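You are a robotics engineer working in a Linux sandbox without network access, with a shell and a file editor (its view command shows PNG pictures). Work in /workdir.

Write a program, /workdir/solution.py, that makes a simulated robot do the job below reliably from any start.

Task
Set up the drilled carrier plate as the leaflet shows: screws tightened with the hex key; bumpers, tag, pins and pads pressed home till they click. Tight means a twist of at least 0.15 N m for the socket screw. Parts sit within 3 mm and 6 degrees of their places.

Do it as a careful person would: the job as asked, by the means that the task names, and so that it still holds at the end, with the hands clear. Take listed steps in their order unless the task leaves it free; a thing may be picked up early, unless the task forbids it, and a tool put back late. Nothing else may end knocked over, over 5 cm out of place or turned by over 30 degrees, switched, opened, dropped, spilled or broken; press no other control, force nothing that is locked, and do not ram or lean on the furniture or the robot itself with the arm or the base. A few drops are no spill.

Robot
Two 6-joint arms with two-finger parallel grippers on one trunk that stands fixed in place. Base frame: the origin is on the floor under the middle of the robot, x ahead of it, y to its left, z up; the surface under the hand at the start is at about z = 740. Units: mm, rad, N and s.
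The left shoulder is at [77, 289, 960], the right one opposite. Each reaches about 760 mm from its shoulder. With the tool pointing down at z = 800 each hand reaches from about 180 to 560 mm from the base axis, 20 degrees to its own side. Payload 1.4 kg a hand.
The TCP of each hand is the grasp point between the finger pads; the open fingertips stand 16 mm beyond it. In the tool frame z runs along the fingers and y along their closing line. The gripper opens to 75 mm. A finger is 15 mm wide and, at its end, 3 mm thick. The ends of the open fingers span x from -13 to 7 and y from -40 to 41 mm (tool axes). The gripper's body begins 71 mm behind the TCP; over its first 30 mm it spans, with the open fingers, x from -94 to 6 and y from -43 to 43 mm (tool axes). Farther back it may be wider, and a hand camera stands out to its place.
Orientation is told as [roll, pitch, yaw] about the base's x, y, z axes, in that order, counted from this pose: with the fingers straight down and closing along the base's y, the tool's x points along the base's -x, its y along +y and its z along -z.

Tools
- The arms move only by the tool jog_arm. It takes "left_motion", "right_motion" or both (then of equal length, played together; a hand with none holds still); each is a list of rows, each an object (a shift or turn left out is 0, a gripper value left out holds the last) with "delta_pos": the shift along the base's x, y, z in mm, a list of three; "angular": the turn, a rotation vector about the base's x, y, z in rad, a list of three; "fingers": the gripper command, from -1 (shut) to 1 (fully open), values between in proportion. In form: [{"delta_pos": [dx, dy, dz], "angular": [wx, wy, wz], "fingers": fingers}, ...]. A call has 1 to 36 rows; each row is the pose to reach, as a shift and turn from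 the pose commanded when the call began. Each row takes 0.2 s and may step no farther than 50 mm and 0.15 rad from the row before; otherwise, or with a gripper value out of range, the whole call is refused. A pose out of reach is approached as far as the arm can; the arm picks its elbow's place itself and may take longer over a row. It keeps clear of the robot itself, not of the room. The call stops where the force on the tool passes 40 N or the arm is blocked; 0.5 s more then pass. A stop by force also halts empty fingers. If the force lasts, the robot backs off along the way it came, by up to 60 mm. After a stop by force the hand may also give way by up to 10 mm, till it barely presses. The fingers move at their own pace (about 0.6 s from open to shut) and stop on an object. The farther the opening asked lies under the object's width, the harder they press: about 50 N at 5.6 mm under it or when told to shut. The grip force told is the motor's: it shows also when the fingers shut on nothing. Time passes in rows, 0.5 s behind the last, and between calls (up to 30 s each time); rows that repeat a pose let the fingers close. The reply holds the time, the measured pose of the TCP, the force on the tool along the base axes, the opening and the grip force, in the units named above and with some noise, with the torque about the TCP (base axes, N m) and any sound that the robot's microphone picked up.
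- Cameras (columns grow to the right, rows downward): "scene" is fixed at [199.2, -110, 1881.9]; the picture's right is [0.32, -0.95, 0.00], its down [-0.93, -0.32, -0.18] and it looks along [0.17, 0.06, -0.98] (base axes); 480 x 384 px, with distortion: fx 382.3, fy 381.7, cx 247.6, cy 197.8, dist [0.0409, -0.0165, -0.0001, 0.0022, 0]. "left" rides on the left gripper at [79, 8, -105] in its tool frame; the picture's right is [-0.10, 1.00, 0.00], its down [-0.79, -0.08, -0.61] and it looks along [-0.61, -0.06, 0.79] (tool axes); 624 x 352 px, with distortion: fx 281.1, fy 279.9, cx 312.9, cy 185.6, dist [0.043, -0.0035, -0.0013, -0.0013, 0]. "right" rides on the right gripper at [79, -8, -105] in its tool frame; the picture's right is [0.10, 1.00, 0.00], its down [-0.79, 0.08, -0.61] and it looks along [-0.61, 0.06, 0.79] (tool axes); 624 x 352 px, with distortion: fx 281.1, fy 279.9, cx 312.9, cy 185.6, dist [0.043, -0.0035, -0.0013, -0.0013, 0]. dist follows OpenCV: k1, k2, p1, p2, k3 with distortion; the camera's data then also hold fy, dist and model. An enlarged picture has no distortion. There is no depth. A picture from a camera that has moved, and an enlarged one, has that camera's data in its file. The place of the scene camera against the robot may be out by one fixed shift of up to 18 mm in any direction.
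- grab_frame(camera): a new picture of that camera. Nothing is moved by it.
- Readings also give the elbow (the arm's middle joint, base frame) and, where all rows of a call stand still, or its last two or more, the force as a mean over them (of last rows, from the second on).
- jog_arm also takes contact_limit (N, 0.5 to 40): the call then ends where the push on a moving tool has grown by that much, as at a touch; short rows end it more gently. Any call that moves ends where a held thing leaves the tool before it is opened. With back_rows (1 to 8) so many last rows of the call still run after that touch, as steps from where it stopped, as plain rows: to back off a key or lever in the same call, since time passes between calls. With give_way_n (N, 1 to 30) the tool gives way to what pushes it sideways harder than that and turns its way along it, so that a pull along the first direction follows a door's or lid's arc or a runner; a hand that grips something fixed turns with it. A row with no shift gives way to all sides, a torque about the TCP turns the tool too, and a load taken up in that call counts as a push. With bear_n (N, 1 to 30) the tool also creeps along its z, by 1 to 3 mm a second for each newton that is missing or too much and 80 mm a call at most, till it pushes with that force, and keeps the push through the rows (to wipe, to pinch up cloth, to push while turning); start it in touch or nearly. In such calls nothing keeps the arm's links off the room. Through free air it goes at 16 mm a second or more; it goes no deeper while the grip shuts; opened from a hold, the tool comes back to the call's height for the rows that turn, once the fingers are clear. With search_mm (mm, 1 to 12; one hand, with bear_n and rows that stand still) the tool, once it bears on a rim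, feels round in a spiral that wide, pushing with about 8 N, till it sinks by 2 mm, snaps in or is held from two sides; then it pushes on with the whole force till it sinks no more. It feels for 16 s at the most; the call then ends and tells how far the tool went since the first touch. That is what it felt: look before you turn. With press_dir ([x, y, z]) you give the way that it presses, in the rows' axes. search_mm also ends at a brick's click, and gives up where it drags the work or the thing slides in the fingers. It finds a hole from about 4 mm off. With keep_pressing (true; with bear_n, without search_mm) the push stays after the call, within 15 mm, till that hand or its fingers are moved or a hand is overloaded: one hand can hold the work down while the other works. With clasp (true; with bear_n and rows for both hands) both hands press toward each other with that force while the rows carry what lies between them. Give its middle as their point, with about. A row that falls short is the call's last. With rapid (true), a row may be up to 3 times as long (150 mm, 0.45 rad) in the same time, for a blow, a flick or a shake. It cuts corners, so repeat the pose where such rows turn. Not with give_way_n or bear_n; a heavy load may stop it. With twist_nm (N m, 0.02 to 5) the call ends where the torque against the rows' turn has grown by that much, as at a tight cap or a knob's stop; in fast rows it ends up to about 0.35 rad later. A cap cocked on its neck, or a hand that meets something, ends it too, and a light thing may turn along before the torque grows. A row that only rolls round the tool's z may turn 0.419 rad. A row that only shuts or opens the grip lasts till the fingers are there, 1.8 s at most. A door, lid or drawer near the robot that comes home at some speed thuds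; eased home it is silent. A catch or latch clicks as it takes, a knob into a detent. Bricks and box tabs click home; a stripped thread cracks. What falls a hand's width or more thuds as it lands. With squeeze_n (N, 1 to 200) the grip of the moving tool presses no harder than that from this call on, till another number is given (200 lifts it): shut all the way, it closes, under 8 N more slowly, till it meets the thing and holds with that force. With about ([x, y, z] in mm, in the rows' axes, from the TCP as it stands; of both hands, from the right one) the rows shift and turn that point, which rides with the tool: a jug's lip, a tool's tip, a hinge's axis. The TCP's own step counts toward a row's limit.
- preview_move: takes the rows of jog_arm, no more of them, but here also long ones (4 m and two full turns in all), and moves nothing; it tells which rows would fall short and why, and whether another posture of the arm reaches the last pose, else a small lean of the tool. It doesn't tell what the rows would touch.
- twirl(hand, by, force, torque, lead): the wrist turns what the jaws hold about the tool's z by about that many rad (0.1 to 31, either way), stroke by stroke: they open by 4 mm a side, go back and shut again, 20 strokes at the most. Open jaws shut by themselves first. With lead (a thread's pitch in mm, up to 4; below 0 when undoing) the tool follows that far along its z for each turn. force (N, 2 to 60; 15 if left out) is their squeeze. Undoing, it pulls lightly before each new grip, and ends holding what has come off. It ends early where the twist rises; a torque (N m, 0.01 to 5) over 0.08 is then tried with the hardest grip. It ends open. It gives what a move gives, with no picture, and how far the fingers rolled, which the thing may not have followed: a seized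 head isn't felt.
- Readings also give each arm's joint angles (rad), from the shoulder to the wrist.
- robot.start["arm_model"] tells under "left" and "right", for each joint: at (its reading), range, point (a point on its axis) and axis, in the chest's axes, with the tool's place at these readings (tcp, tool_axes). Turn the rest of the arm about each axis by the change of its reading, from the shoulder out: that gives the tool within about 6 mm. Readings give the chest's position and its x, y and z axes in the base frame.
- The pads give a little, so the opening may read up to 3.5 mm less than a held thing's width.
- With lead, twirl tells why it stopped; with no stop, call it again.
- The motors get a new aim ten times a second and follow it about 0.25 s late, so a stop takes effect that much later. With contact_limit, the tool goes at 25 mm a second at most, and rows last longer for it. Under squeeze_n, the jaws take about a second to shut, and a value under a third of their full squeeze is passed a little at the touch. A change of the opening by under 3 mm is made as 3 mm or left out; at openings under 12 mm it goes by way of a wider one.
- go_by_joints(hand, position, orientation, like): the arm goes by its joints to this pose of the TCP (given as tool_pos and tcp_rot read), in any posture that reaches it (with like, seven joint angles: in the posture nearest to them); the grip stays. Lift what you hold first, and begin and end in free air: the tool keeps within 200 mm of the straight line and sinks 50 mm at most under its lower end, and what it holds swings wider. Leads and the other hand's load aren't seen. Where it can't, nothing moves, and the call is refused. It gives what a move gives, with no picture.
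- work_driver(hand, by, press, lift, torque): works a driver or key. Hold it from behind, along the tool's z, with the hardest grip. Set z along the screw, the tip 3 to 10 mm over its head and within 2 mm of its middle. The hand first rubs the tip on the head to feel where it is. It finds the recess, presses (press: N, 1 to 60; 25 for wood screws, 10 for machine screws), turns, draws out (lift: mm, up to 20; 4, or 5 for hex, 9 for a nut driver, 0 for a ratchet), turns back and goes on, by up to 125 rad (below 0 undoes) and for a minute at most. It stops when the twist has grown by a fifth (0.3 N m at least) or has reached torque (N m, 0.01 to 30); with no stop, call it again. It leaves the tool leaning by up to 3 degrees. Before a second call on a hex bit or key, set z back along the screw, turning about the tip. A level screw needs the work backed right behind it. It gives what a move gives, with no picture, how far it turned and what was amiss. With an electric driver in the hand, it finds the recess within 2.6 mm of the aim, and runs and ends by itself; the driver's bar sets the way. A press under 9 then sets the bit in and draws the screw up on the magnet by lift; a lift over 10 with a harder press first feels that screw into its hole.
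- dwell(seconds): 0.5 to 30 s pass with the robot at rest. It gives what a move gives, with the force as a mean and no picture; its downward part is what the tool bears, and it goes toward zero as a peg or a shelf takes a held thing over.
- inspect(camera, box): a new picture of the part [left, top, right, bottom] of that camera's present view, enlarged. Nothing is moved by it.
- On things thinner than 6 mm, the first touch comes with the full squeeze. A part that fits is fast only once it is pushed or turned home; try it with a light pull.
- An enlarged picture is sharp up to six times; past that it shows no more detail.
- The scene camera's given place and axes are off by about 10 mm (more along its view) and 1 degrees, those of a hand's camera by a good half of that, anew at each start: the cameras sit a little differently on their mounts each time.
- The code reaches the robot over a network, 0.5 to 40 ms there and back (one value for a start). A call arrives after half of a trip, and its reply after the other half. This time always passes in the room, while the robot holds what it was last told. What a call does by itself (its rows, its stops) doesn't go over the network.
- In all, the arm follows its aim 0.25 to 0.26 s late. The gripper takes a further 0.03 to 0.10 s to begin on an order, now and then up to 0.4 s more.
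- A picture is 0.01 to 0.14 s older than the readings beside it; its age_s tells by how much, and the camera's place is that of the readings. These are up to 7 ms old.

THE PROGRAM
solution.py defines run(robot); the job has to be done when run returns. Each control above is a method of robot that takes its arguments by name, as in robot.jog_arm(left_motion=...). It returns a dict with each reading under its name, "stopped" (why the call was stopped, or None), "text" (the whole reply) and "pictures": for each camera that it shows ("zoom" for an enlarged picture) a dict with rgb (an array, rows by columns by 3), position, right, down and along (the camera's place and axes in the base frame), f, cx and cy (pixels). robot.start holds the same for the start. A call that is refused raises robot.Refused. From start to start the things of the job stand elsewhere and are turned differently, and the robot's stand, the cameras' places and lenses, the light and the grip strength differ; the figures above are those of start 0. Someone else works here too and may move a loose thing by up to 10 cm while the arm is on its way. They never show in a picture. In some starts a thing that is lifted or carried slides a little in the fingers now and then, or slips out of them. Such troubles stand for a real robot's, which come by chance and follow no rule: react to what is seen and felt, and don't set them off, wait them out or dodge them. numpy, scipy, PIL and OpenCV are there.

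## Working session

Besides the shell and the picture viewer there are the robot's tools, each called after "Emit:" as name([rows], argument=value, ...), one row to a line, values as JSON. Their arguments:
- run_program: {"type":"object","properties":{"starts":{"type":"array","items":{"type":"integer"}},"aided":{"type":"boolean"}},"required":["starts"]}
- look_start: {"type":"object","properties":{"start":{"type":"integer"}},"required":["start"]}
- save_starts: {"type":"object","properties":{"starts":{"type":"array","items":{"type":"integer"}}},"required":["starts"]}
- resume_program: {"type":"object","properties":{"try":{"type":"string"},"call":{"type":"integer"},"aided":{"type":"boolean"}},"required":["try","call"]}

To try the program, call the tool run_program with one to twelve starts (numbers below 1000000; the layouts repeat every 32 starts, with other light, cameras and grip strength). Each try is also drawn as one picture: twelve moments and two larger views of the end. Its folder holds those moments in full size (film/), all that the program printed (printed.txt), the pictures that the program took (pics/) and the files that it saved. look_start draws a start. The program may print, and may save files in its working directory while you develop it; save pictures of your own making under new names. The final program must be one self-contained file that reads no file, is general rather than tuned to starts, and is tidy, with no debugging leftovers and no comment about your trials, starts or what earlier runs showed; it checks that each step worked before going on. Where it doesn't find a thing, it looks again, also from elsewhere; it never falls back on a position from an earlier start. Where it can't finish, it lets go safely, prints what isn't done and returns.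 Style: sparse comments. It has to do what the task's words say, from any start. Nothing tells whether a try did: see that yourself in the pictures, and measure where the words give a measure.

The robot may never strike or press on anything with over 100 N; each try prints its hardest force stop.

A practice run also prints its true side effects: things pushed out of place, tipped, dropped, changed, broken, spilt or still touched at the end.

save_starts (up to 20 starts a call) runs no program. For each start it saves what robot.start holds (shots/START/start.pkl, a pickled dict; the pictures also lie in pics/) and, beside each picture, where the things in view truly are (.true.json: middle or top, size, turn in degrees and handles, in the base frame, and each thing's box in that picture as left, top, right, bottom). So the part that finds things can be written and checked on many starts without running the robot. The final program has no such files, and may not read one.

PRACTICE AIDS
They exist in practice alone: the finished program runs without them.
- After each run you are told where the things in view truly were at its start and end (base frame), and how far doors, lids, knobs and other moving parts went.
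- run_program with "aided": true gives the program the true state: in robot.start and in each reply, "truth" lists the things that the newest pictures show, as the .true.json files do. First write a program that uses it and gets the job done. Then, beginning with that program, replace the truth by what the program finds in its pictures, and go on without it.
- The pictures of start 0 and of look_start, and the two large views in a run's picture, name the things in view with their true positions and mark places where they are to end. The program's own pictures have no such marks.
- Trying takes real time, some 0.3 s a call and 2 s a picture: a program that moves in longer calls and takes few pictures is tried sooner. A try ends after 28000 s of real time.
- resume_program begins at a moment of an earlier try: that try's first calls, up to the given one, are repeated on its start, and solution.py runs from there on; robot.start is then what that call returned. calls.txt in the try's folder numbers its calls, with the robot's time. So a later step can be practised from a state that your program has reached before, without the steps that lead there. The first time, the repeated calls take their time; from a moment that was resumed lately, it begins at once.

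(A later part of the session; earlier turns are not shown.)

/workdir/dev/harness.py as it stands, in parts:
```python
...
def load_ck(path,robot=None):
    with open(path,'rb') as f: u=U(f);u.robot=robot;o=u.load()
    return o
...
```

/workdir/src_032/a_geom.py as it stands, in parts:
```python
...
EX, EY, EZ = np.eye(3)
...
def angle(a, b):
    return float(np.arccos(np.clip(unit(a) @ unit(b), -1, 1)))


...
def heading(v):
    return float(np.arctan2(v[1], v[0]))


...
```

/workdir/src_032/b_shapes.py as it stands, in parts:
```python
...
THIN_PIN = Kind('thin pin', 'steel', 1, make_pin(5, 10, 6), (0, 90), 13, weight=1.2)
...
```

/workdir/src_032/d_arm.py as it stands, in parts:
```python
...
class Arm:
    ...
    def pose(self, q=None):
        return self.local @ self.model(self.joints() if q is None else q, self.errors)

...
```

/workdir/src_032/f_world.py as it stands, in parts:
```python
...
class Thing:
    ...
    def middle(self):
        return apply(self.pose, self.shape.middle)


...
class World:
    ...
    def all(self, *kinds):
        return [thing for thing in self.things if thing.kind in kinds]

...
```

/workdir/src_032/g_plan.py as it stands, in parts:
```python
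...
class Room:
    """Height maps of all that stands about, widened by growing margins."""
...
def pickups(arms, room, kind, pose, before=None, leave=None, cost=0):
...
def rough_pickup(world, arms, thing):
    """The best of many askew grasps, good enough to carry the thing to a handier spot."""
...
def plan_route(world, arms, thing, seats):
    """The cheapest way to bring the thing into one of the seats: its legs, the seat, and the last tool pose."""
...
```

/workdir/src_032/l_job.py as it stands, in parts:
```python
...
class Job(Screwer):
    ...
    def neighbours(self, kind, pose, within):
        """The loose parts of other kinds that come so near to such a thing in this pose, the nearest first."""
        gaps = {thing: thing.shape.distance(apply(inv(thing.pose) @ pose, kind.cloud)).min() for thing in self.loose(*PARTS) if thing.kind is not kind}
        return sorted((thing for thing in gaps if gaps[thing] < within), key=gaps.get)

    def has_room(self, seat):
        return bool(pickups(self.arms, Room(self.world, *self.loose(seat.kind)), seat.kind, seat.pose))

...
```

```bash
cd /workdir; cat src/g_plan.py
```

```text
# ---------------------------------------------------------------- room for the hands

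class Room:
    """Height maps of all that stands about, widened by growing margins."""
    CELL, CORNER, SIZE = 2.0, np.array([-100.0, -900]), (620, 900)
    WIDENING = (1, 2, 3, 5, 7, 10, 14)

    def __init__(self, world, *without):
        top = np.full(self.SIZE, 1000, np.float32)
        low, high = world.bench.kind.corners.min(0), world.bench.kind.corners.max(0)
        self.fill(top, box(low[0] - 400, high[0], low[1] - 300, high[1] + 55, 0, 150), world.bench.pose, 600)
        self.fill(top, box(low[0] - 400, high[0], low[1] - 45, high[1] + 55, -1, 0), world.bench.pose, 600)
        self.fill(top, box(-100, 170, -450, 450, 0, 870), np.eye(4))
        for base in BASES.values():
            self.fill(top, prism(circle(*base[:2], 70, 8), 0, 1050), np.eye(4))
        for shape, pose in [(PLATE, world.plate)] + [(thing.shape, thing.pose) for thing in world.things if thing not in without]:
            for hull in shape.hulls:
                self.fill(top, hull, pose)
        for tray, hull in itertools.product(world.all(TRAY), TRAY_RIM):
            self.fill(top, hull, tray.pose)
        self.failed_grasps, maps = world.failed_grasps, []
        for step in range(1, self.WIDENING[-1] + 1):
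            top = cv2.dilate(top, cv2.getStructuringElement(cv2.MORPH_CROSS if step % 2 == 0 else cv2.MORPH_RECT, (3, 3)))
            maps += [top] * (step in self.WIDENING)
        self.maps = np.array(maps).ravel()

    def fill(self, top, hull, pose, carve=0):
        P = apply(pose, hull)
        first, last = (np.clip(np.int32((corner[:2] - self.CORNER) // self.CELL + extra), 0, self.SIZE)
                       for corner, extra in ((P.min(0), 0), (P.max(0), 1)))
        x, y = (self.CORNER[i] + self.CELL * (np.arange(first[i], last[i], dtype=np.float32) + 0.5) for i in (0, 1))
        above, below = np.float32(P[:, 2].max()), np.float32(0)
        for a, b, c, d in np.float32(planes(P)):
            z = -d - a * x[:, None] - b * y
            z = z / c if abs(c) > 0.02 else 1e4 * (z - c * np.float32(P[:, 2].mean()) + 0.3)
            above, below = (np.minimum(above, z), below) if c >= -0.02 else (above, np.maximum(below, z))
        patch = top[first[0]:last[0], first[1]:last[1]]
        patch[...] = np.where(above > np.maximum(below, P[:, 2].min()), above if carve else np.maximum(above, patch), patch)

    def lack(self, tools, cloud, ease=0):
        """How far each tool pose would have to rise for the cloud to be clear; ease asks for more room."""
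        points, grade = cloud
        level = np.minimum(np.array([0, 1, 3])[grade] + (0, 1, 2, 4)[ease], len(self.WIDENING) - 1)
        air = np.array([(1.2, 2.5, 6), (1.2, 3.5, 10), (1.2, 5, 15), (18, 20, 24)], np.float32)[ease, grade]
        P = np.float32(tools[:, :3, :3]) @ points.T + np.float32(tools[:, :3, 3:])
        i, j = (np.int32((P[:, k] - self.CORNER[k]) / self.CELL).clip(0, self.SIZE[k] - 1) for k in (0, 1))
        return (self.maps.take((level * self.SIZE[0] + i) * self.SIZE[1] + j) + air - P[:, 2]).max(1, initial=-99)


def make_hand_points():
    hand = make_hand(0)
    fine, coarse = hand.surface(7), hand.surface(20)
    backs = np.linspace([(6, 3, 16), (0, 3, 16), (-6.5, 3, 16)], [(7, 8, -14), (-12, 8, -14), (-32, 8, -14)], 7).reshape(-1, 3)
    return np.float32(np.vstack([fine[(fine[:, 2] > -25) | (fine[:, 0] > 20)], coarse[(coarse[:, 2] <= -25) & (coarse[:, 0] <= 20)],
                                 backs, backs * (1, -1, 1)]))


HAND_POINTS = make_hand_points()


def hand_cloud(arm, width, loaded=False, stroke=0):
    """Points on the hand and on what it holds, each with a grade of how much room it needs."""
    points = HAND_POINTS[(HAND_POINTS[:, 1] != 0) | (HAND_POINTS[:, 2] < -72)]
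    inner = HAND_POINTS[(HAND_POINTS[:, 1] == 0) & (HAND_POINTS[:, 2] >= -72)]
    moving = np.sign(points[:, 1]) * ((points[:, 2] > -61) | (abs(points[:, 1]) == 31))
    points = np.vstack([points + np.outer(moving, EY) * width / 2,
                        *(inner + side * EY * w / 2 for side in (1, -1) for w in {width, width - stroke})])
    grade = np.int32(points[:, 2] < -5) + ((points[:, 2] < -45) & (points[:, 0] < 60))
    points = points * arm.mirror
    if loaded and arm.held:
        points = np.vstack([points, apply(arm.grip, arm.held.kind.cloud)])
    return np.float32(points), np.r_[grade, np.zeros(len(points) - len(grade), int)]


def reach_cost(arm, tools):
    """Infinite where a pose, or the way up from it, is out of reach; else the more, the nearer the joints' limits."""
    slack = arm.slack(tools)
    return np.where((slack > 0.13) & (arm.slack(shift(0, 0, 30) @ tools) > 0.05), 4 * np.maximum(0.42 - slack, 0), np.inf)


def pose_costs(arm, room, tools, widths, spare):
    """The cost of each tool pose (grasp by turn) with the fingers open by so much more than the grasp's width."""
    costs = reach_cost(arm, tools)
    for width in np.unique(widths):
        cloud = hand_cloud(arm, min(width + spare, 75), stroke=spare)
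        left = np.isfinite(costs) & (widths == width)[:, None]
        for ease, penalty in enumerate((np.inf, 1.2, 0.4)):
            tight = room.lack(tools[left], cloud, ease) > 0
            costs[left] += np.where(tight, penalty, 0)
            left[left] = ~tight
    for M in room.failed_grasps:
        costs += 3 * ((norm((tools - M)[..., :3, 3], axis=-1) < 15) & (abs(tools[..., :3, 1] @ M[:3, 1]) > 0.85) & (tools[..., :3, 2] @ M[:3, 2] > 0.9))
    return costs


# ---------------------------------------------------------------- grasps and routes

FINGER_FACE = planes(np.array([(6, 16), (-6.5, 16), (7, -71), (-92, -71), (-88, -48), (-32, -14)]))
# For each kind, where it can be held: the width there, the zone along its axis, and heights within the zone.
ZONES = {SCREW: ((13, 25, 33, (28.5, 30.5, 33)), (7.8, 0, 25, (4, 9, 15))),
         TAG: ((28, 10, 22, (13, 16, 20.5, 22.8)), (8, 0, 10, (0, 2))),
         BUMPER: ((28, 0, 18, (5, 7.5, 10, 13, 15.5)),),
         PAD: ((24, 0, 14, (4, 7.3, 9, 10.6, 12.5)),),
         THIN_PIN: ((20, 14.5, 54, (22, 34, 46)), (12, 55, 80, (66,))),
         THICK_PIN: ((24, 14.5, 54, (22, 34, 46)), (16, 55, 80, (66,))),
         SHORT_POST: ((20, 14.5, 44, (20, 29, 39)), (11.8, 1, 14.5, (5,))),
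         TALL_POST: ((20, 14.5, 64, (23, 40, 56)),),
         GUIDE: ((50, 0, 18, (5, 7.5, 10, 12.5, 15)), (42, 0, 18, (7.3, 8.8, 10.2))),
         KEY: ((72, 80, 102, (91,)), (16, 80, 102, (91, 95)), (6, 30, 80, (52, 62)))}


def off_finger(P):
    return (P[:, ::2] @ FINGER_FACE[:, :2].T + FINGER_FACE[:, 2]).max(1)


class Leg:
    """A stretch of a thing's route, in one hand. The grasp is the tool's pose in the thing's frame."""

    def __init__(self, arm, grasp, width, cost, take=None, before=None, leave=None, aloft=False):
        self.arm, self.grasp, self.width, self.cost = arm, grasp, width, cost
        self.take, self.before, self.leave, self.aloft, self.rough = take, before, leave, aloft, False

    def chain(self):
        return (self.before.chain() if self.before else []) + [self]


@functools.lru_cache
def grasps(kind):
    found, points = [], kind.shape.surface(2.5)
    for zone, (width, z0, z1, heights) in enumerate(ZONES[kind]):
        across = zone == 1 and not kind.round
        ahead = 8 * EX * (kind is GUIDE and not across)
        axis = np.outer(np.arange(z0 + 0.25, z1, 0.5), EZ) + ahead
        for height, lean, depth in itertools.product(heights, np.radians([*range(-180, 180, 15), 38, 50, 55]), (10, 13, 15.5) if kind is SCREW else (10, 13) if kind is KEY else (10,)):
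            R = rz(across * np.pi / 2) @ ry(-lean) @ DOWN
            grasp = frame(R, height * EZ + ahead - depth * R[:, 2])
            touch = 0.5 * np.sum(off_finger(apply(inv(grasp), axis)) < -0.3)
            body = apply(inv(grasp), points)
            if touch < 5 or body[:, 2].min() < -55 or (off_finger(body[abs(body[:, 1]) > width / 2 + 0.3]) < 1.8).any():
                continue
            if kind is GUIDE and across and height - 6 * np.cos(lean) - 6 * abs(np.sin(lean)) > 2.4:
                continue
            end_on = kind.round and kind.height > 50 and abs(unit(apply(grasp, (79, 0, -105)))[2]) > 0.975
            found.append(Leg(None, grasp, width, 3 * end_on + 0.12 * max(0, 14 - touch) * kind.round + 0.015 * abs(height - kind.shape.middle[2]) +
                             0.1 * (depth - 10) + (1.5 if across and kind is GUIDE else 0.3 * zone)))
    return found


def spins(count):
    return np.array([frame(rz(a)) for a in np.arange(count) * 2 * np.pi / count])


def stack(legs):
    return np.array([leg.grasp for leg in legs]), np.array([leg.width for leg in legs]), np.array([leg.cost for leg in legs])


def stances(arm, room, kind, pose, legs, spare, exact=False):
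    """For each leg, the cheapest tool pose at a thing in this pose, and its cost; exact keeps the grasp unturned."""
    grasp, widths, _ = stack(legs)
    if kind.round and abs(pose[2, 2]) < 0.97:
        grasp = np.array([frame(rz(heading(pose[2]) + np.pi / 2 - heading(M[:3, 1]))) @ M for M in grasp])
    tools = pose @ spins(24) @ grasp[:, None] if kind.round else pose @ grasp[:, None]
    if not kind.round and not exact:
        turned = np.diag([-1, -1, 1, 1]) @ grasp
        turned[:, 0, 3] += 16 * (kind is GUIDE) * (widths == 50)
        tools = np.concatenate([tools, pose @ turned[:, None]], 1)
    costs = pose_costs(arm, room, tools, widths, spare)
    costs += 1.6 * (1 + tools[..., 2, 2]) + 4 * np.maximum(-tools[..., 2, 0] - 0.55, 0) + 0.25 * (1 + tools[..., 0, 0])
    if abs(pose[2, 2]) < 0.9:
        costs += 6 * abs(tools[..., 2, 1])
    best = costs.argmin(1)
    return tools[np.arange(len(legs)), best], costs.min(1)


def pickups(arms, room, kind, pose, before=None, leave=None, cost=0):
    found = []
    for arm in arms:
        for option, tool, extra in zip(grasps(kind), *stances(arm, room, kind, pose, grasps(kind), 9)):
            if np.isfinite(extra):
                grasp = option.grasp if kind.round else inv(pose) @ tool
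                found.append(Leg(arm, grasp, option.width, cost + option.cost + extra, tool, before, leave))
    return found


def rough_pickup(world, arms, thing):
    """The best of many askew grasps, good enough to carry the thing to a handier spot."""
    kind, rng, count, options = thing.kind, np.random.default_rng(0), 30000, []
    bare, room, skin = Room(world, thing), Room(world), apply(thing.pose, kind.shape.surface(3))
    lying = kind.round and abs(thing.pose[2, 2]) < 0.97
    yaw, side, lean, depth, along, aside = rng.uniform((-np.pi, -0.3, -0.8, 7, -1, -4), (np.pi, 0.3, 1.05, 13.5, 1, 4), (count, 6)).T
    along = along * {THIN_PIN: 10, THICK_PIN: 10, TAG: 4}.get(kind, 0.4 * kind.height) + {SCREW: 21, TAG: 16.5, THIN_PIN: 38, THICK_PIN: 38}.get(kind, kind.height / 2)
    tools, spots = np.tile(np.eye(4), (count, 1, 1)), apply(thing.pose, np.outer(along, EZ))
    tools[:, :3, :3] = Rotation.from_euler('ZXY', np.c_[yaw, side, -lean]).as_matrix() @ DOWN
    tools[:, :3, 3] = spots - depth[:, None] * tools[:, :3, 2] + aside[:, None] * tools[:, :3, 0]
    closing = tools[:, :3, 1] @ thing.pose[:3, :3]
    faces = np.stack([closing * (1, 1, 0), closing * (0, 0, kind.height < 60)] if kind.round else [closing * e for e in np.eye(3)], 1)
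    faces = faces[np.arange(count), norm(faces, axis=2).argmax(1)]
    skews = np.arccos(np.minimum(norm(faces, axis=1), 1))
    for arm in arms:
        costs = reach_cost(arm, tools) + 3 * skews + 3 * abs(side) + abs(lean) + 0.15 * depth + 0.15 * abs(aside)
        chosen = np.flatnonzero(np.isfinite(costs) & (skews < (0.8 if lying or not kind.round else 0.2)) & (tools[:, 2, 3] > TABLE))
        chosen = chosen[bare.lack(tools[chosen], (sparse_cloud(arm, 20), np.zeros(len(sparse_cloud(arm, 20)), int))) <= 0]
        for i in chosen[np.argsort(costs[chosen])][:400]:
            P = apply(inv(tools[i]), skin)
            across = np.r_[P[off_finger(P) < 0, 1], 0]
            width, tools[i] = np.ptp(across), tools[i] @ shift(0, (across.max() + across.min()) / 2, 0)
            if 6 < width < 66 and P[:, 2].min() > -55 and max(room.lack(tools[i:i + 1], hand_cloud(arm, min(width + 12, 75)))[0],
                                                              bare.lack(tools[i:i + 1], hand_cloud(arm, width + 9, stroke=12))[0]) <= 0:
                squared = shift(spots[i]) @ frame(swing(thing.pose[:3, :3] @ faces[i], tools[i, :3, 1])) @ shift(-spots[i]) @ thing.pose
                options.append(Leg(arm, inv(squared) @ tools[i], width, costs[i], tools[i]))
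                options[-1].rough = True
                break
    return min(options, key=lambda leg: leg.cost, default=None)


def plan_drag(world, arms, thing):
    """How the shut fingertips, behind a low thing or on it, can slide it to where it can be gripped: the arm, its pose, and the shift."""
    kind, room, rng, count, options = thing.kind, Room(world, thing), np.random.default_rng(0), 5000, []
    corners = apply(thing.pose, kind.corners)
    outline = np.float32(np.c_[corners[:, :2], np.full(len(corners), corners[:, 2].min() + 4)])
    top, floor = np.r_[thing.middle()[:2], corners[:, 2].max()], world.floor(thing.middle()[None])
    for bearing in np.arange(16) * np.pi / 8:
        for length in (40, 65, 95, 130, 170):
            move = rz(bearing) @ EX * length
            way = np.array([shift(s * move) for s in np.linspace(0.15, 1.1, 12)])
            if (room.lack(way, (outline, np.zeros(len(outline), int))).max() > 0 or world.floor(top + move[None]) != floor
                    or world.inside(top + move) < 40):
                break
            if min(norm((top + move - arm.base)[:2]) for arm in arms) < 690:
                costs = [min([np.inf] + [leg.cost for leg in pickups(arms, room, kind, shift(s * move) @ thing.pose)]) for s in (0.75, 1)]
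                options += [(1.5 * max(costs) + length / 40, move)] * bool(np.isfinite(max(costs)))
    full, found = Room(world), []
    for (cost, move), arm in itertools.product(sorted(options, key=lambda option: option[0]), arms):
        if cost + 0.5 > min([np.inf] + [option[0] for option in found]):
            break
        rear = ((top - corners) @ unit(move)).max()
        turn, lean, roll, beyond = rng.uniform((-0.75, 0.2, -2, -8), (0.75, 1.1, 2, 28), (count, 4)).T
        R = Rotation.from_euler('ZYZ', np.c_[heading(top - arm.base) + turn, -lean, roll]).as_matrix() @ DOWN
        tips, hook = box(-6.5, 6, -3, 3, 16, 16) @ R.transpose(0, 2, 1), beyond > 0
        spots = top - np.outer(np.where(hook, rear + beyond, 0.5 * rear), unit(move)) - np.outer(hook, 8 * EZ)
        tools = np.tile(np.eye(4), (count, 1, 1))
        tools[:, :3, :3], tools[:, :3, 3] = R, spots - np.c_[tips.mean(1)[:, :2], tips[..., 2].min(1)]
        costs = cost + 2 * lean + np.where(hook, 0.05 * beyond, 8) + np.maximum(reach_cost(arm, tools), reach_cost(arm, shift(move) @ tools))
        for place, s in [(full, 0)] + [(room, s) for s in np.linspace(0, 1.15, 8)]:
            good = np.isfinite(costs) & (hook | (place is room))
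            costs[good] += np.where(place.lack(shift(s * move - 3 * EZ * (place is room)) @ tools[good], hand_cloud(arm, 0)) > 0, np.inf, 0)
        best = costs.argmin()
        found += [(costs[best], arm, tools[best], move + 7 * hook[best] * unit(move))] * bool(np.isfinite(costs[best]))
    return min(found, key=lambda option: option[0])[1:] if found else None


def setdowns(room, kind, pose, legs, overshoot=0):
    """The legs that can put the thing in this pose, each as (cost, leg, tool pose)."""
    found = []
    for arm in dict.fromkeys(leg.arm for leg in legs):
        own = [leg for leg in legs if leg.arm is arm]
        tools, costs = stances(arm, room, kind, shift(0, 0, -overshoot) @ pose, own, 7, True)
        found += [(leg.cost + extra, leg, tool) for leg, tool, extra in zip(own, shift(0, 0, overshoot) @ tools, costs)]
    return sorted((option for option in found if np.isfinite(option[0])), key=lambda option: option[0])


def resting_poses(world, room, kind, tilts):
    """Poses in which the thing can rest, at these tilts, on free spots between the arms."""
    spots, radius = np.mgrid[240:560:10, -260:261:10, 0:1].reshape(3, -1).T * 1.0, kind.shape.radius
    floors = world.floor(spots[:, None] + np.c_[circle(0, 0, radius + 6, 8), np.zeros(8)])
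    spots[:, 2] = floors[:, 0]
    rings = np.vstack([prism(circle(0, 0, r, 12), 2, 2)[::2] for r in (0.4 * radius, radius)])
    free = room.lack(np.array([shift(spot) for spot in spots]), (np.float32(rings), np.full(24, 2)), 1) < 10
    spots, poses = spots[free & (np.ptp(floors, axis=1) == 0) & (world.inside(spots) > radius + 15)], []
    for _ in range(5):
        if len(spots):
            spot = spots[np.argmin(norm(spots[:, :2] - (370, 0), axis=1) + 4 * spots[:, 2] * (kind.stub > 0))]
            spots = spots[norm(spots - spot, axis=1) > 60]
            for tilt in tilts:
                lift = -((kind.corners - kind.shape.middle) @ ry(tilt)[2]).min()
                poses += [shift(spot + lift * EZ) @ spin @ frame(ry(tilt)) @ shift(-kind.shape.middle)
                          for spin in spins(1 if kind.round and np.sin(tilt) < 0.01 else 8)]
    return poses


def relays(world, arms, room, kind, legs):
    """The legs that follow from setting the thing down on a free spot."""
    return [further for pose in resting_poses(world, room, kind, [0]) for cost, leg, tool in setdowns(room, kind, pose, legs)[:1]
            for further in pickups(arms, room, kind, pose, leg, tool, cost + 2)]


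def meetings(kind):
    """Poses between the arms in which a thing can change hands, by direction of its axis and turn about it."""
    k = np.arange(40) + 0.5
    axes = [frame(rz(2.4 * i) @ ry(np.arccos(1 - i / 20))) for i in k]
    return np.array([shift(x, 0, z) @ R @ spins(8) @ shift(-kind.shape.middle * EZ) for x, z in ((340, 1000), (430, 960)) for R in axes])


def meeting_costs(arm, poses, legs):
    tools = poses @ stack(legs)[0][:, None, None]
    slack = np.minimum(arm.slack(tools), arm.slack(tools @ shift(0, 0, -45)) + 0.1)
    wrist = (tools @ (-44, 0, -166, 1))[..., :3]
    good = (slack > 0.25) & (wrist[..., 1] * np.sign(arm.base[1]) > 45) & (wrist[..., 2] > 930) & (wrist[..., 0] > 200)
    good &= (tools @ (90, 0, -120, 1))[..., 2] > 890
    looks_up = 0.79 * tools[..., 2, 2] - 0.61 * tools[..., 2, 0]
    return np.float32(np.where(good, 2 * np.maximum(0.6 - slack, 0) + 0.8 * (1 + looks_up), np.inf))


def handovers(arms, kind, legs, options):
    """The legs that follow from passing the thing to the other hand, which takes it by one of the options."""
    poses, found = meetings(kind), []
    for giver, taker in (arms, arms[::-1]):
        given = sorted((leg for leg in legs if leg.arm is giver), key=lambda leg: leg.cost)[:40]
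        if not given or not options[taker]:
            continue
        give, take = meeting_costs(giver, poses, given), meeting_costs(taker, poses, options[taker])
        turns = np.arange(0, 8, 1 if kind.round else 4)
        for option, costs in zip(options[taker], take):
            total = give[:, None] + np.stack([np.roll(costs, -turn, 1) for turn in turns])
            cheapest = total.min((2, 3)) + stack(given)[2][:, None]
            best = None
            for g, t in zip(*np.unravel_index(np.argsort(cheapest, axis=None), cheapest.shape)):
                if cheapest[g, t] >= (best[0] if best else np.inf):
                    break
                apart = hands_apart(given[g], taker, option, turns[t])
                cost = cheapest[g, t] + 0.3 * max(0, 9 - apart)
                if apart > 3 and (not best or cost < best[0]):
                    best = cost, g, t
            if best:
                cost, g, t = best
                pose = poses[np.unravel_index(total[g, t].argmin(), costs.shape)]
                grasp = spins(8)[turns[t]] @ option.grasp
                found.append(Leg(taker, grasp, option.width, cost + option.cost + 3 + 3 * (option.width > 66), pose @ grasp, given[g], pose @ given[g].grasp, True))
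    return found


def hands_apart(first, taker, second, turn):
    """The clearance between two hands on one thing, each part way open."""
    relative = inv(first.grasp) @ frame(rz(turn * np.pi / 4)) @ second.grasp
    if norm(relative[:3, 3]) < 9:
        return 0
    least = np.inf
    for a, b, M, arm in ((first, second, relative, taker), (second, first, inv(relative), first.arm)):
        for spare in (0, 9):
            least = min(least, make_hand(a.width + 9 - spare).distance(apply(M, sparse_cloud(arm, b.width + spare)) * arm.mirror * (1, -1, 1)).min())
            if least < 3:
                return least
    return least


@functools.lru_cache(50)
def sparse_cloud(arm, width):
    points = hand_cloud(arm, width)[0]
    return points[np.unique(points // np.where(points[:, 2:] > -5, 1, np.where(points[:, 2:] > -45, 9, 30)), axis=0, return_index=True)[1]]


def plan_route(world, arms, thing, seats):
    """The cheapest way to bring the thing into one of the seats: its legs, the seat, and the last tool pose."""
    kind, room = thing.kind, Room(world, thing)
    held = [Leg(arm, inv(arm.grip), arm.span, 0) for arm in arms if arm.held is thing]
    legs, ends = held or pickups(arms, room, kind, thing.pose), []
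    for depth in range(3):
        for seat in seats:
            ends += [(cost + 3.5 * angle(tool[:3, 2], -EZ) ** 3, leg.chain(), seat, tool)
                     for cost, leg, tool in setdowns(room, kind, seat.pose, legs, -1.5 if legs is held else 2.5)]
        best = min(ends, key=lambda end: end[0], default=None)
        if depth == 2 or best and best[0] < (12 if depth else 3.8):
            return None if held and best and best[0] > 15.5 else best
        further = relays(world, arms, room, kind, legs) if legs and kind in (GUIDE, BUMPER, PAD) and depth < 2 else []
        if not further and depth < 2:
            options = {}
            for arm in arms:
                own = [Leg(arm, option.grasp, option.width, option.cost) for option in grasps(kind)]
                options[arm] = [leg for seat in seats for _, leg, _ in setdowns(room, kind, seat.pose, own, 2.5)[:14]]
                options[arm] += [leg for leg in own if depth == 0 and round(12 * angle(leg.grasp[:3, 2], EZ) / np.pi) % 3 == 0]
            further = handovers(arms, kind, legs, options)
        legs = further


class Seat:
    """Where a part belongs: its pose there, how far above that it first meets its counterpart, and the seat it rests on."""

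    def __init__(self, world, name, kind, x, y, z, entry, yaw=0.0, under=None):
        self.world, self.name, self.kind, self.entry, self.under = world, name, kind, entry, under
        self.local, self.thing = frame(rz(yaw), (x, y, z)), None
        self.clicked = self.done = self.tight = False
        self.started = max(entry - 8, 0.5 * entry + 0.5)
        self.landmarks = Shape().add_shape(under.landmarks, np.eye(4)).add_shape(under.kind.shape, under.local) if under else PLATE

    def below(self):
        return [self.under.thing, *self.under.below()] if self.under else []

    @property
    def root(self):
        return self.world.plate

    @property
    def pose(self):
        return self.root @ self.local


class KeyStand(Seat):
    """The key's place in its block."""

    def __init__(self, world, key):
        local = inv(world.all(BLOCK)[0].pose) @ key.pose
        super().__init__(world, 'the key block', KEY, 0, 0, BLOCK.height - KEY.stub, KEY.stub, heading(local[:3, 0]))
        self.landmarks, self.upright = BLOCK.shape, self.local

    def adapt(self, arm):
        """Turn and lean this place a little if the hand that holds the key needs it; False if nothing brings it within reach."""
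        axis, mouth = np.cross(EZ, unit(apply(inv(self.root), arm.base) * (1, 1, 0))), shift(0, 0, BLOCK.height)
        room, options = Room(self.world, arm.held), []
        for flip, turn, lean in itertools.product((0, np.pi), (0, 0.15, -0.15, 0.3, -0.3), (0, 0.03, 0.06, 0.1, -0.03, -0.06)):
            local = mouth @ frame(rot(lean * axis)) @ inv(mouth) @ self.upright @ frame(rz(flip + turn))
            tools = np.array([self.root @ local @ shift(0, 0, z) @ inv(arm.grip) for z in (3, self.entry + 13)])
            if arm.slack(tools).min() > 0.03 and room.lack(tools, hand_cloud(arm, arm.span + 3)).max() <= 0:
                options.append((min(arm.slack(tools).min(), 0.22) - abs(lean) - 0.15 * abs(turn) - 0.04 * flip, local))
        self.local = max(options, key=lambda option: option[0])[1] if options else self.upright
        return bool(options)

    @property
    def root(self):
        return self.world.all(BLOCK)[0].pose


def make_steps(world):
    """The leaflet's steps, each a list of seats."""
    def hole(name, kind, depth):
        return Seat(world, name, kind, *HOLES[name][:2], -depth, depth)

    guides = [Seat(world, name, GUIDE, 0, side * 124, 0, 11, side * np.pi / 2) for name, side in (('left', 1), ('right', -1))]
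    posts = [hole(name, kind, 14.5) for name, kind in (('D', SHORT_POST), ('E', SHORT_POST), ('A', TALL_POST), ('C', TALL_POST))]
    return [guides,
            [Seat(world, guide.name, SCREW, *HOLES[guide.name][:2], -0.5, 17.5, under=guide) for guide in guides],
            [hole('tag', TAG, 10)] + [Seat(world, f'corner {i + 1}', BUMPER, x, y, 0, 13) for i, (x, y) in enumerate(STUDS)],
            [hole('thin', THIN_PIN, 14.5), hole('thick', THICK_PIN, 14.5)],
            posts,
            [Seat(world, post.name, PAD, *post.local[:2, 3], post.kind.height - 22.5, 8, under=post) for post in posts]]
```

```bash
cd /workdir; cat src/l_job.py; ls runs/032_start214 runs/032_start214/ck; cat dev/harness.py
```

```text
# ---------------------------------------------------------------- the job

LONGEST = 3200
MISHAPS = (Trouble, ValueError, IndexError, cv2.error)


class Job(Screwer):
    def loose(self, *kinds):
        return [thing for thing in self.world.all(*kinds) if not thing.home]

    def holder(self):
        return next((arm for arm in self.arms if arm.held), None)

    def is_late(self):
        return self.link.reply['t'] > LONGEST

    def search(self, spot):
        """Look again round the spot, and farther afield if need be, till every loose thing is accounted for."""
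        world, views = self.world, []
        spot = np.r_[spot[:2], world.floor(spot[None])[0] + 10]
        for _ in range(3):
            views += self.look_at(spot, views)
        for thing in self.loose(KEY, *PARTS):
            if norm(thing.middle() - spot) < 160 and all(arm.held is not thing for arm in self.arms):
                fills = [colour_fill(world, view, thing, thing.pose) for view in views if world.coverage(view, thing.middle()[None])[0]]
                if fills and max(fills) < 0.3:
                    world.things.remove(thing)
        world.find_missing(views)
        note('search', spot, [kind.name for kind in world.missing()], [(t.kind.name, t.middle(), t.fill) for t in self.loose(KEY, *PARTS) if norm(t.middle() - spot) < 160])
        if len(world.missing()) > self.unfound or not all(thing.sure for thing in self.loose(KEY, *PARTS) if norm(thing.middle() - spot) < 160):
            self.stock_take(views)

    def find_again(self, thing):
        if all(arm.held is not thing for arm in self.arms):
            self.world.things.remove(thing)
            self.search(thing.middle())
            self.world.things += [thing] * (thing.kind in self.world.missing())

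    def find_fixtures_again(self):
        """Measure the plate and the key block anew, in case they have been pushed."""
        world, views = self.world, []
        for arm in self.arms:
            arm.local = np.eye(4)
        for spot in [world.plate[:3, 3]] * 3 + [block.middle() for block in world.all(BLOCK) if self.holder() and self.holder().held.kind is KEY] * 2:
            views += self.look_at(spot, views)
        found, self.plate_measured = find_plate(views), True
        distance, turn = gap(level(found.pose, PLATE_TOP), world.plate) if found else (0, 0)
        note('plate again', distance, np.degrees(turn))
        if (distance > 4 or turn > 0.015) and turn < 0.7:
            moved = level(found.pose, PLATE_TOP) @ inv(world.plate)
            world.plate = moved @ world.plate
            for thing in world.all(*PARTS):
                thing.pose = moved @ thing.pose if thing.home else thing.pose
        if len(views) > 3:
            blocks = world.all(BLOCK)
            world.things = [thing for thing in world.things if thing not in blocks]
            world.things += world.find_fixture(views, BLOCK) or blocks

    def recover(self, trouble):
        """Get the hands clear after a mishap and find out where things now are."""
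        self.link.call('dwell', seconds=0.7)
        lost, spot = getattr(trouble, 'thing', None), None
        for arm in self.arms:
            if arm.has_lost():
                lost, arm.held.pose, arm.held = arm.held, arm.pose() @ arm.grip, None
            if not arm.held and self.link.reply[arm.name + '_finger_force'] > 3:
                arm.fingers(min(75, arm.width() + 10))
            if isinstance(trouble, Stopped) and not is_parked(arm):
                spot = arm.pose()[:3, 3]
        for arm in sorted(self.arms, key=lambda arm: arm.held is not None):
            self.park(arm)
        for arm in self.arms:
            if arm.held and isinstance(trouble, Balked):
                self.put_aside(arm)
        if lost:
            spot = lost.middle()
            self.world.things.remove(lost)
            self.world.ghosts.append(lost)
            for seat in itertools.chain(*self.steps):
                seat.thing = None if seat.thing is lost else seat.thing
        if isinstance(trouble, (Astray, Balked)) or isinstance(trouble, Stopped) and not lost:
            self.find_fixtures_again()
        if spot is not None:
            self.search(spot)

    def persist(self, action, *arguments, tries=5):
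        for _ in range(tries):
            try:
                action(*arguments)
                return True
            except MISHAPS as trouble:
                print(f'{trouble}')
                note('trouble', trouble)
                with contextlib.suppress(*MISHAPS):
                    self.recover(trouble)
            if self.is_late():
                break
        return False

    def put_aside(self, arm):
        """Lay down what the hand holds."""
        thing, room, legs = arm.held, Room(self.world, arm.held), [Leg(arm, inv(arm.grip), arm.span, 0)]
        for tilts, height in itertools.product((thing.kind.lies, thing.kind.rests), (0, 2, 5, 12)):
            options = [option for pose in resting_poses(self.world, room, thing.kind, tilts)
                       for option in setdowns(room, thing.kind, pose, legs, -height)]
            if options:
                tool = min(options, key=lambda option: option[0] + 0.03 * option[2][2, 3])[2]
                self.set_down(arm, shift(0, 0, height) @ tool @ arm.grip, tool)
                thing.pose = shift(0, 0, -height) @ thing.pose
                return
        raise Trouble(f'there is no way to lay the {thing.kind.name} down')

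    def free_hands(self, keep=None):
        for arm in self.arms:
            if arm.held and arm.held.kind is not keep:
                self.put_aside(arm)

    def follow_route(self, thing, legs):
        """Carry the thing along its legs; False if it comes to sit in the fingers otherwise than planned."""
        for leg in legs:
            if leg.aloft:
                self.hand_over(thing, leg)
            elif leg.take is not None:
                if leg.before:
                    self.set_down(leg.before.arm, leg.leave @ inv(leg.before.grasp), leg.leave)
                self.pick(thing, leg)
            axis = np.outer((0, thing.kind.height), EZ)
            if norm(apply(leg.arm.grip, axis) - apply(inv(leg.grasp), axis), axis=1).max() > 3 + 0.03 * thing.kind.height:
                return False
        return True

    def neighbours(self, kind, pose, within):
        """The loose parts of other kinds that come so near to such a thing in this pose, the nearest first."""
        gaps = {thing: thing.shape.distance(apply(inv(thing.pose) @ pose, kind.cloud)).min() for thing in self.loose(*PARTS) if thing.kind is not kind}
        return sorted((thing for thing in gaps if gaps[thing] < within), key=gaps.get)

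    def has_room(self, seat):
        return bool(pickups(self.arms, Room(self.world, *self.loose(seat.kind)), seat.kind, seat.pose))

    def clear_way(self, seat):
        """Move off a loose thing that lies on this seat or leaves the hands no room there."""
        near = self.neighbours(seat.kind, seat.pose, 45)
        if near and (self.neighbours(seat.kind, seat.pose, 2) or not self.has_room(seat)):
            self.draw_near(near[0], False)

    def fetch(self, seats):
        """Get a part for one of these seats into a hand that can fit it; returns the arm, the seat and the tool pose there."""
        kind = seats[0].kind
        if not self.loose(kind):
            self.stock_take([])
        for seat in seats:
            if not self.holder():
                self.clear_way(seat)
        for attempt in range(6):
            things = [arm.held for arm in self.arms if arm.held] or sorted(self.loose(kind), key=lambda thing: (
                -self.world.floor(thing.middle()[None])[0], min(norm(thing.middle() - base) for base in BASES.values())))
            thing, route = next(((thing, route) for thing in things for route in [plan_route(self.world, self.arms, thing, seats)] if route), (None, None))
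            if route:
                _, legs, seat, tool = route
                note('=====', seat.name, kind.name, [(l.arm.name, l.aloft, l.width, round(np.degrees(angle(l.take[:3, 2], -EZ)))) for l in legs if l.take is not None], 'lean', np.degrees(angle(tool[:3, 2], -EZ)), route[0], 't', self.link.reply['t'])
                if self.follow_route(thing, legs):
                    return legs[-1].arm, seat, tool
            elif self.holder():
                self.free_hands()
            else:
                doubtful = [thing for thing in things if not thing.sure]
                things += [other for thing in things if thing.sure for other in self.neighbours(kind, thing.pose, 45)]
                if not any(map(self.has_room, seats)):
                    break
                if not any(self.draw_near(thing, attempt % 2 == 0) for thing in things):
                    if doubtful:
                        raise Gone(doubtful[0])
                    break
        raise Trouble(f'no {kind.name} can be brought to its place')

    def draw_near(self, thing, rather_slide):
        """Move a thing that cannot be taken properly where it lies to a handier spot."""
        leg, slide, flat = rough_pickup(self.world, self.arms, thing), None, thing.kind.height < 20 and thing.pose[2, 2] > 0.97
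        if not leg and (flat or abs(thing.pose[2, 2]) < 0.8) or flat and rather_slide and leg.cost > 3.5:
            slide = plan_drag(self.world, self.arms, thing)
        if slide:
            self.drag(thing, *slide)
        elif leg:
            note('=====', 'rough', thing.kind.name, [(leg.arm.name, False, round(leg.width), round(np.degrees(angle(leg.take[:3, 2], -EZ))))], 'lean', 0, 99 + leg.cost, 't', self.link.reply['t'])
            self.pick(thing, leg)
            self.put_aside(leg.arm)
        if leg or slide:
            self.find_again(thing)
        return bool(leg or slide)

    def fit_one(self, seats):
        seat, arm = next((seat for seat in seats if seat.thing), None), None
        self.free_hands(None if seat else seats[0].kind)
        if not seat:
            arm, seat, tool = self.fetch(seats)
            self.enter(arm, seat, tool)
            self.press(arm, seat, tool)
        self.confirm(seat, arm)

    def return_key(self, stand):
        """Stand the key in its block again."""
        self.free_hands(KEY)
        standing = [key for key in self.world.all(KEY) if key.pose[2, 2] > 0.98 and norm(apply(inv(stand.pose), key.pose[:3, 3])) < 15]
        if self.holder() and stand.adapt(self.holder()):
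            self.stand_key(self.holder(), stand)
        elif self.holder() or not standing:
            self.stand_key(self.fetch([stand])[0], stand)
        else:
            self.turn_back(standing[0], stand)

    def use_key(self, stand, seats):
        """Tighten those of the screws that are not yet tight."""
        if not self.holder() or self.holder().held is not stand.thing:
            self.return_key(stand)
            stand.thing = self.world.all(KEY)[0]
            self.take_key(stand.thing, seats)
        for seat in seats:
            if not seat.tight:
                self.tighten(self.holder(), seat)

    def tighten_screws(self, seats):
        self.persist(self.free_hands)
        seats = [seat for seat in seats if seat.done and self.persist(self.run_down, seat, tries=3)]
        keys, blocks = self.world.all(KEY), self.world.all(BLOCK)
        if seats and keys and blocks:
            stand = KeyStand(self.world, keys[0])
            self.persist(self.use_key, stand, seats, tries=7)
            if not self.persist(self.return_key, stand):
                print('Not done: the hex key is not back in its block.')

    def work(self):
        for step in self.steps:
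            for kind in dict.fromkeys(seat.kind for seat in step):
                seats = [seat for seat in step if seat.kind is kind and not seat.done and (not seat.under or seat.under.done)]
                while seats and not self.is_late():
                    if not self.persist(self.fit_one, seats):
                        seats.remove(next((seat for seat in seats if seat.thing), seats[0]))
                    seats = [seat for seat in seats if not seat.done]
                    note('hook', 'seat', self)
            if step[0].kind is SCREW and not self.is_late():
                self.tighten_screws(step)
                note('hook', 'screws', self)

    def run(self):
        try:
            self.survey()
        except Trouble as trouble:
            print(f'Nothing is done: {trouble}.')
            return
        self.steps = make_steps(self.world)
        note('hook', 'survey', self)
        self.work()
        self.persist(self.free_hands)
        for arm in self.arms:
            self.persist(self.park, arm, tries=2)
        undone = [f'{seat.kind.name} at {seat.name}' for seat in itertools.chain(*self.steps) if not seat.done or seat.kind is SCREW and not seat.tight]
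        print('Not done: ' + ', '.join(undone) + '.' if undone else 'The plate is set up.')


def run(robot):
    Job(robot).run()
runs/032_start214:
calls.txt
ck
film
film.png
log.txt
pics
printed.txt
solution.py
views.pk

runs/032_start214/ck:
1128.2.pkl
1162.6.pkl
1263.5.pkl
1302.1.pkl
1343.3.pkl
1400.4.pkl
1415.7.pkl
1478.9.pkl
1513.1.pkl
1557.4.pkl
1607.1.pkl
1641.2.pkl
1692.0.pkl
1727.9.pkl
1762.0.pkl
1823.0.pkl
199.3.pkl
231.2.pkl
304.4.pkl
533.8.pkl
591.8.pkl
import lib,io
from lib import *
KINDS={k.name:k for k in (LEAFLET,TRAY,RACK,BLOCK,KEY,*PARTS,Kind('plate','steel',1,PLATE))}
class P(pickle.Pickler):
    def persistent_id(s,o):
        if isinstance(o,Kind) and o.name in KINDS: return ('k',o.name)
        if isinstance(o,Shape):
            for k in KINDS.values():
                if o is k.shape: return ('s',k.name)
        if isinstance(o,Spy): return ('r','')
class U(pickle.Unpickler):
    def persistent_load(s,i): return KINDS[i[1]] if i[0]=='k' else KINDS[i[1]].shape if i[0]=='s' else s.robot
class Abort(BaseException): pass
LIMIT=[1e9]
class Spy:
    def __init__(s,robot): s.robot,s.start,s.Refused,s.n,s.log=robot,robot.start,robot.Refused,0,open('log.txt','w');NOTEFILE[0]=s.log;s.t=0
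    def __getattr__(s,name):
        def f(**a):
            if s.t>LIMIT[0]: raise Abort()
            t0=time.time();r=getattr(s.robot,name)(**a);s.n+=1;s.t=r.get('t',s.t)
            extra=r['text'] if name not in('jog_arm','inspect','grab_frame') or r.get('stopped') or any(w in r['text'].lower() for w in('click','thud','crack','heard','sound','short')) else ''
            extra=' | '.join(l for l in extra.split('\n') if not l.startswith(('left_','right_','chest','t:')) and 'joints allow a turn' not in l)
            if r.get('stopped'): print('STOPTEXT',r['text'],file=s.log)
            print(s.n,name,r.get('t'),f'w{time.time()-t0:.1f} c{time.process_time():.0f}',{k:(len(v) if 'motion' in k else v) for k,v in a.items()},extra[:400],file=s.log,flush=True);return r
        return f
def startno(): return int(os.getcwd().split('start')[-1].split('_')[0])
def checkpoint(job,tag=''):
    spy=job.link.robot;os.makedirs('/workdir/dev/ck',exist_ok=True)
    job.link.reply={k:v for k,v in job.link.reply.items() if k not in('pictures','truth')}
    with open(f"/workdir/dev/ck/{startno()}_{job.link.reply['t']:.1f}.pkl",'wb') as f: P(f).dump((job,spy.n))
    print(f"CK {tag} call {spy.n} t {job.link.reply['t']:.1f} cpu {time.process_time():.0f}",file=spy.log,flush=True)
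def load_ck(path,robot=None):
    with open(path,'rb') as f: u=U(f);u.robot=robot;o=u.load()
    return o
def restore(robot):
    spy=Spy(robot)
    if robot.start['t']==0: return None,spy
    c=min(glob.glob(f'/workdir/dev/ck/{startno()}_*.pkl'),key=lambda p:(round(abs(float(p.split('_')[-1][:-4])-robot.start['t']),1),-os.path.getmtime(p)))
    job,spy.n=load_ck(c,spy);[a.__dict__.setdefault(k,np.zeros(6)) for a in job.arms for k in ('drift','side')];print('resumed',os.path.basename(c),'at',robot.start['t']);job.link.reply=robot.start if 'left_tool_pos' in robot.start else job.link.reply
    return job,spy
def keep(views,name):
    pickle.dump([{k:v for k,v in w.__dict__.items() if k not in('arm','hand','tones')}|dict(name=w.arm.name,eye=w.arm.eye,wood=w.arm.wood,width=2*w.hand.hulls[0][0,1]) for w in views],open(name,'wb'))
def kept(name):
    out=[]
    def stream(p):
        with open(p,'rb') as f:
            while f.peek(1): yield pickle.load(f)
    for d in pickle.load(open(name,'rb')) if name.endswith('.pkl') else stream(glob.glob(f'/workdir/runs/{name}*/views.pk')[0]):
        v=View.__new__(View);v.__dict__.update(d);v.hand=make_hand(d['width']);v.arm=type('A',(),dict(wood=d['wood'],name=d['name'],eye=d['eye']));out.append(v)
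    return out
def check_world(W,n):
    G=inv(gauge(W.plate));msg=[]
    for t in truth(n):
        k=TRUE[t['name']];c=[(norm(apply(G,x.middle())-t['centre']),i,x) for i,x in enumerate(W.all(k))]
        if not c or min(c)[0]>8: msg.append(f"MISS {k.name} {t['centre']} {min(c)[0] if c else 0:.0f}");continue
        e,_,x=min(c);tilt=np.degrees(angle(x.pose[:3,2],EZ))
        if abs(tilt-t['tilt'])>9: msg.append(f"tilt {k.name} {tilt:.0f}/{t['tilt']}")
        elif k is GUIDE and abs(wrap(heading((G@x.pose)[:3,0])-np.radians(t['yaw'])))>.15: msg.append(f"yaw {np.degrees(heading((G@x.pose)[:3,0])):.0f}/{t['yaw']}")
    return msg+[f'count {k.name} {len(W.all(k))}' for k in (LEAFLET,TRAY,RACK,BLOCK,KEY,*PARTS) if len(W.all(k))!=k.count]
```

```bash
cd /workdir/dev; cat ev.sh lg.sh; ./ev.sh 032_start214 200 | head -120
```

```text
#!/bin/bash
# usage: ev.sh RUN_start [width] : events
grep -n "^=====\|^trouble\|^search\|^drag\|^again\|^gaps" /workdir/runs/$1*/log.txt | sed 's/np.float64//g; s/array//g; s/  */ /g; s/\[ /[/g; s/ \]/]/g; s/(\(0\.[0-9][0-9]\)[0-9]*)/\1/g; s/, False//g; s/, True/^/g; s/\.[0-9][0-9],/,/g' | tr -d "'" | cut -c1-${2:-170}
#!/bin/bash
# usage: lg.sh RUN_start from to [width]
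sed -n "$2,$3p" /workdir/runs/$1*/log.txt | grep -v "jog_arm.*} $\| inspect \|grab_frame\| dwell " | sed 's/np.float64//g; s/  */ /g; s/\[ /[/g; s/ \]/]/g' | cut -c1-${4:-150}
105:===== left end guide [(left, 50, 0)] lean 0.0 0.83 t 199.3
164:===== right end guide [(right, 50, 38), (right, 50, 15)] lean 15.0 5.56 t 231.2
252:===== left screw [(left, 13, 23)] lean 60.0 8.56 t 304.4
527:trouble the screw does not go in at left
545:===== right screw [(right, 13, 38)] lean 45.0 4.49 t 481.4
610:===== left screw [(left, 7.8, 22), (right^, 13, 43)] lean 45.0 10.41 t 533.8
833:gaps [6.5 5.92 5.24 4.45 3.83 3.17 2.44 1.73 1.07 0.37 0.19]
981:gaps [6.5 5.93 5.33 4.56 3.92 3.25 2.55 1.94 1.39 0.71 0.21]
1289:===== tag tag [(left, 28, 0)] lean 0.0 0.98 t 1128.2
1355:===== corner 4 bumper [(right, 28, 15)] lean 15.0 0.79 t 1162.6
1438:again right 0.0
1478:again right 0.0
1518:===== corner 2 bumper [(right, 28, 30)] lean 30.0 1.39 t 1263.5
1582:===== corner 3 bumper [(right, 28, 38)] lean 38.0 2.66 t 1302.1
1681:===== corner 1 bumper [(left, 28, 45)] lean 45.0 4.96 t 1343.3
1704:===== corner 1 bumper [] lean 46.76 3.2 t 1365.7
1858:trouble no thin pin can be brought to its place
1861:trouble no thin pin can be brought to its place
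1863:trouble no thin pin can be brought to its place
1865:trouble no thin pin can be brought to its place
1867:trouble no thin pin can be brought to its place
1870:===== thick thick pin [(left, 24, 0), (right^, 24, 51)] lean 15.0 5.22 t 1415.7
1966:===== D gold post [(left, 20, 0)] lean 0.0 0.03 t 1478.9
2027:===== E gold post [(left, 20, 15)] lean 15.0 0.22 t 1513.1
2116:===== A black post [(left, 20, 30)] lean 30.0 1.11 t 1557.4
2209:===== C black post [(left, 20, 38)] lean 38.0 2.65 t 1607.1
2267:===== E pad [(right, 24, 15)] lean 15.0 0.79 t 1641.2
2358:===== C pad [(right, 24, 30)] lean 30.0 1.87 t 1692.0
2419:===== D pad [(right, 24, 30)] lean 30.0 1.86 t 1727.9
2477:===== A pad [(right, 24, 0), (left, 24, 15)] lean 15.0 2.97 t 1762.0
```

```bash
cd /workdir/dev; export OMP_NUM_THREADS=1 OPENBLAS_NUM_THREADS=1; cat > t214.py <<'E'
from harness import *
import sys
job=load_ck('/workdir/runs/032_start214/ck/1400.4.pkl')
job=job[0] if isinstance(job,tuple) else job
W=job.world
np.set_printoptions(precision=1,suppress=True)
for t in W.things: print(t.kind.name,t.middle(),round(np.degrees(angle(t.pose[:3,2],EZ)),1),t.home,t.sure)
print('plate',W.plate[:3,3],np.degrees(heading(W.plate[:3,0])))
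pin=W.all(THIN_PIN)[0]; seat=job.steps[3][0]
room=Room(W,pin)
print('seat',seat.pose[:3,3],'has_room',job.has_room(seat), [ (l.arm.name,round(l.cost,1)) for l in pickups(job.arms,room,THIN_PIN,seat.pose)][:20])
legs=pickups(job.arms,room,THIN_PIN,pin.pose)
print(len(legs),[(l.arm.name,l.width,round(l.cost,1)) for l in sorted(legs,key=lambda l:l.cost)[:10]])
print(plan_route(W,job.arms,pin,[seat]))
print(rough_pickup(W,job.arms,pin))
print(job.neighbours(THIN_PIN,pin.pose,45))
E
python t214.py; bash lg.sh 032_start214 1845 1870 200
```

```text
leaflet [825.6  17.8 869.1] 0.1 False True
tray [ 445.8 -254.7  744.6] 0.2 False True
rack [469.3 324.6 750.2] 0.1 False True
key block [675.  348.3 759.7] 0.0 False True
end guide [502.1 178.6 777. ] 0.0 True True
end guide [503.4 -69.4 777. ] 0.0 True True
pad [ 455.  -322.6  754.8] 0.0 False True
pad [ 333.  -197.4  746.8] 0.0 False True
pad [ 326.3 -263.2  746.8] 0.0 False True
pad [ 367.8 -421.4  746.8] 0.0 False True
tag [450.6  80.3 769. ] 0.0 True True
bumper [572. 189. 777.] 0.0 True True
bumper [433.5 -79.8 777. ] 0.0 True True
bumper [432.  188.2 777. ] 0.0 True True
black post [636.5 145.7 776. ] 0.0 False True
black post [659.8 467.4 776. ] 0.0 False True
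bumper [573.5 -79.  777. ] 0.0 True True
screw [502.  183.6 777.9] 0.0 True True
screw [503.4 -74.4 777.9] 0.0 True True
thick pin [426.4 497.5 754.1] 89.8 False True
thin pin [ 469.1 -141.5  750.2] 91.3 False True
hex key [676.  347.8 795.2] 0.5 True True
gold post [360.5 354.4 766. ] 0.0 False True
gold post [325.5 474.4 766. ] 0.0 False False
plate [502.7  54.6 768. ] 0.3099826785853579
seat [506.5  94.6 753.5] has_room True [('left', np.float64(3.8)), ('left', np.float64(0.4)), ('left', np.float64(0.4)), ('left', np.float64(0.2)), ('left', np.float64(0.4)), ('left', np.float64(1.3)), ('left', np.float64(2.4)), ('left', np.float64(0.8)), ('left', np.float64(1.7)), ('left', np.float64(2.0)), ('left', np.float64(4.2)), ('left', np.float64(3.8)), ('left', np.float64(0.2)), ('left', np.float64(0.3)), ('left', np.float64(0.1)), ('left', np.float64(0.3)), ('left', np.float64(1.2)), ('left', np.float64(2.2)), ('left', np.float64(0.7)), ('left', np.float64(1.5))]
0 []
None
None
[]
856 jog_arm 1396.7 w9.5 c151 {'left_motion': 16} heard: snap | stops so far: 5 | stopped in row 16 (left hand): the arm was blocked; the commanded pose is now the measured one
push 20 [2.28 1.27 -2.99] [-0.56 -0.42] F [-1.5 1.3 1.1] 26.8
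pressed 24 heard: snap [2.28 1.27 -2.99]
push 0 [1.58 1.01 -2.96] [-0.07 -0.45] F [4.1 -0.5 -4.3] 26.8
plate 0.58 197 [0.38 1.02 -0.48 0.03 -0.2 -0.08]
[v208 seated]
seated 0.78 92 0.91 [0.38 0.05 -0.33 0.15 -0.26 0.]
CK seat call 861 t 1400.4 cpu 151
trouble no thin pin can be brought to its place
trouble no thin pin can be brought to its place
trouble no thin pin can be brought to its place
trouble no thin pin can be brought to its place
trouble no thin pin can be brought to its place
CK seat call 867 t 1415.7 cpu 156
===== thick thick pin [('left', False, 24, 0), ('right', True, 24, 51)] lean 15.0 5.22 t 1415.7
```

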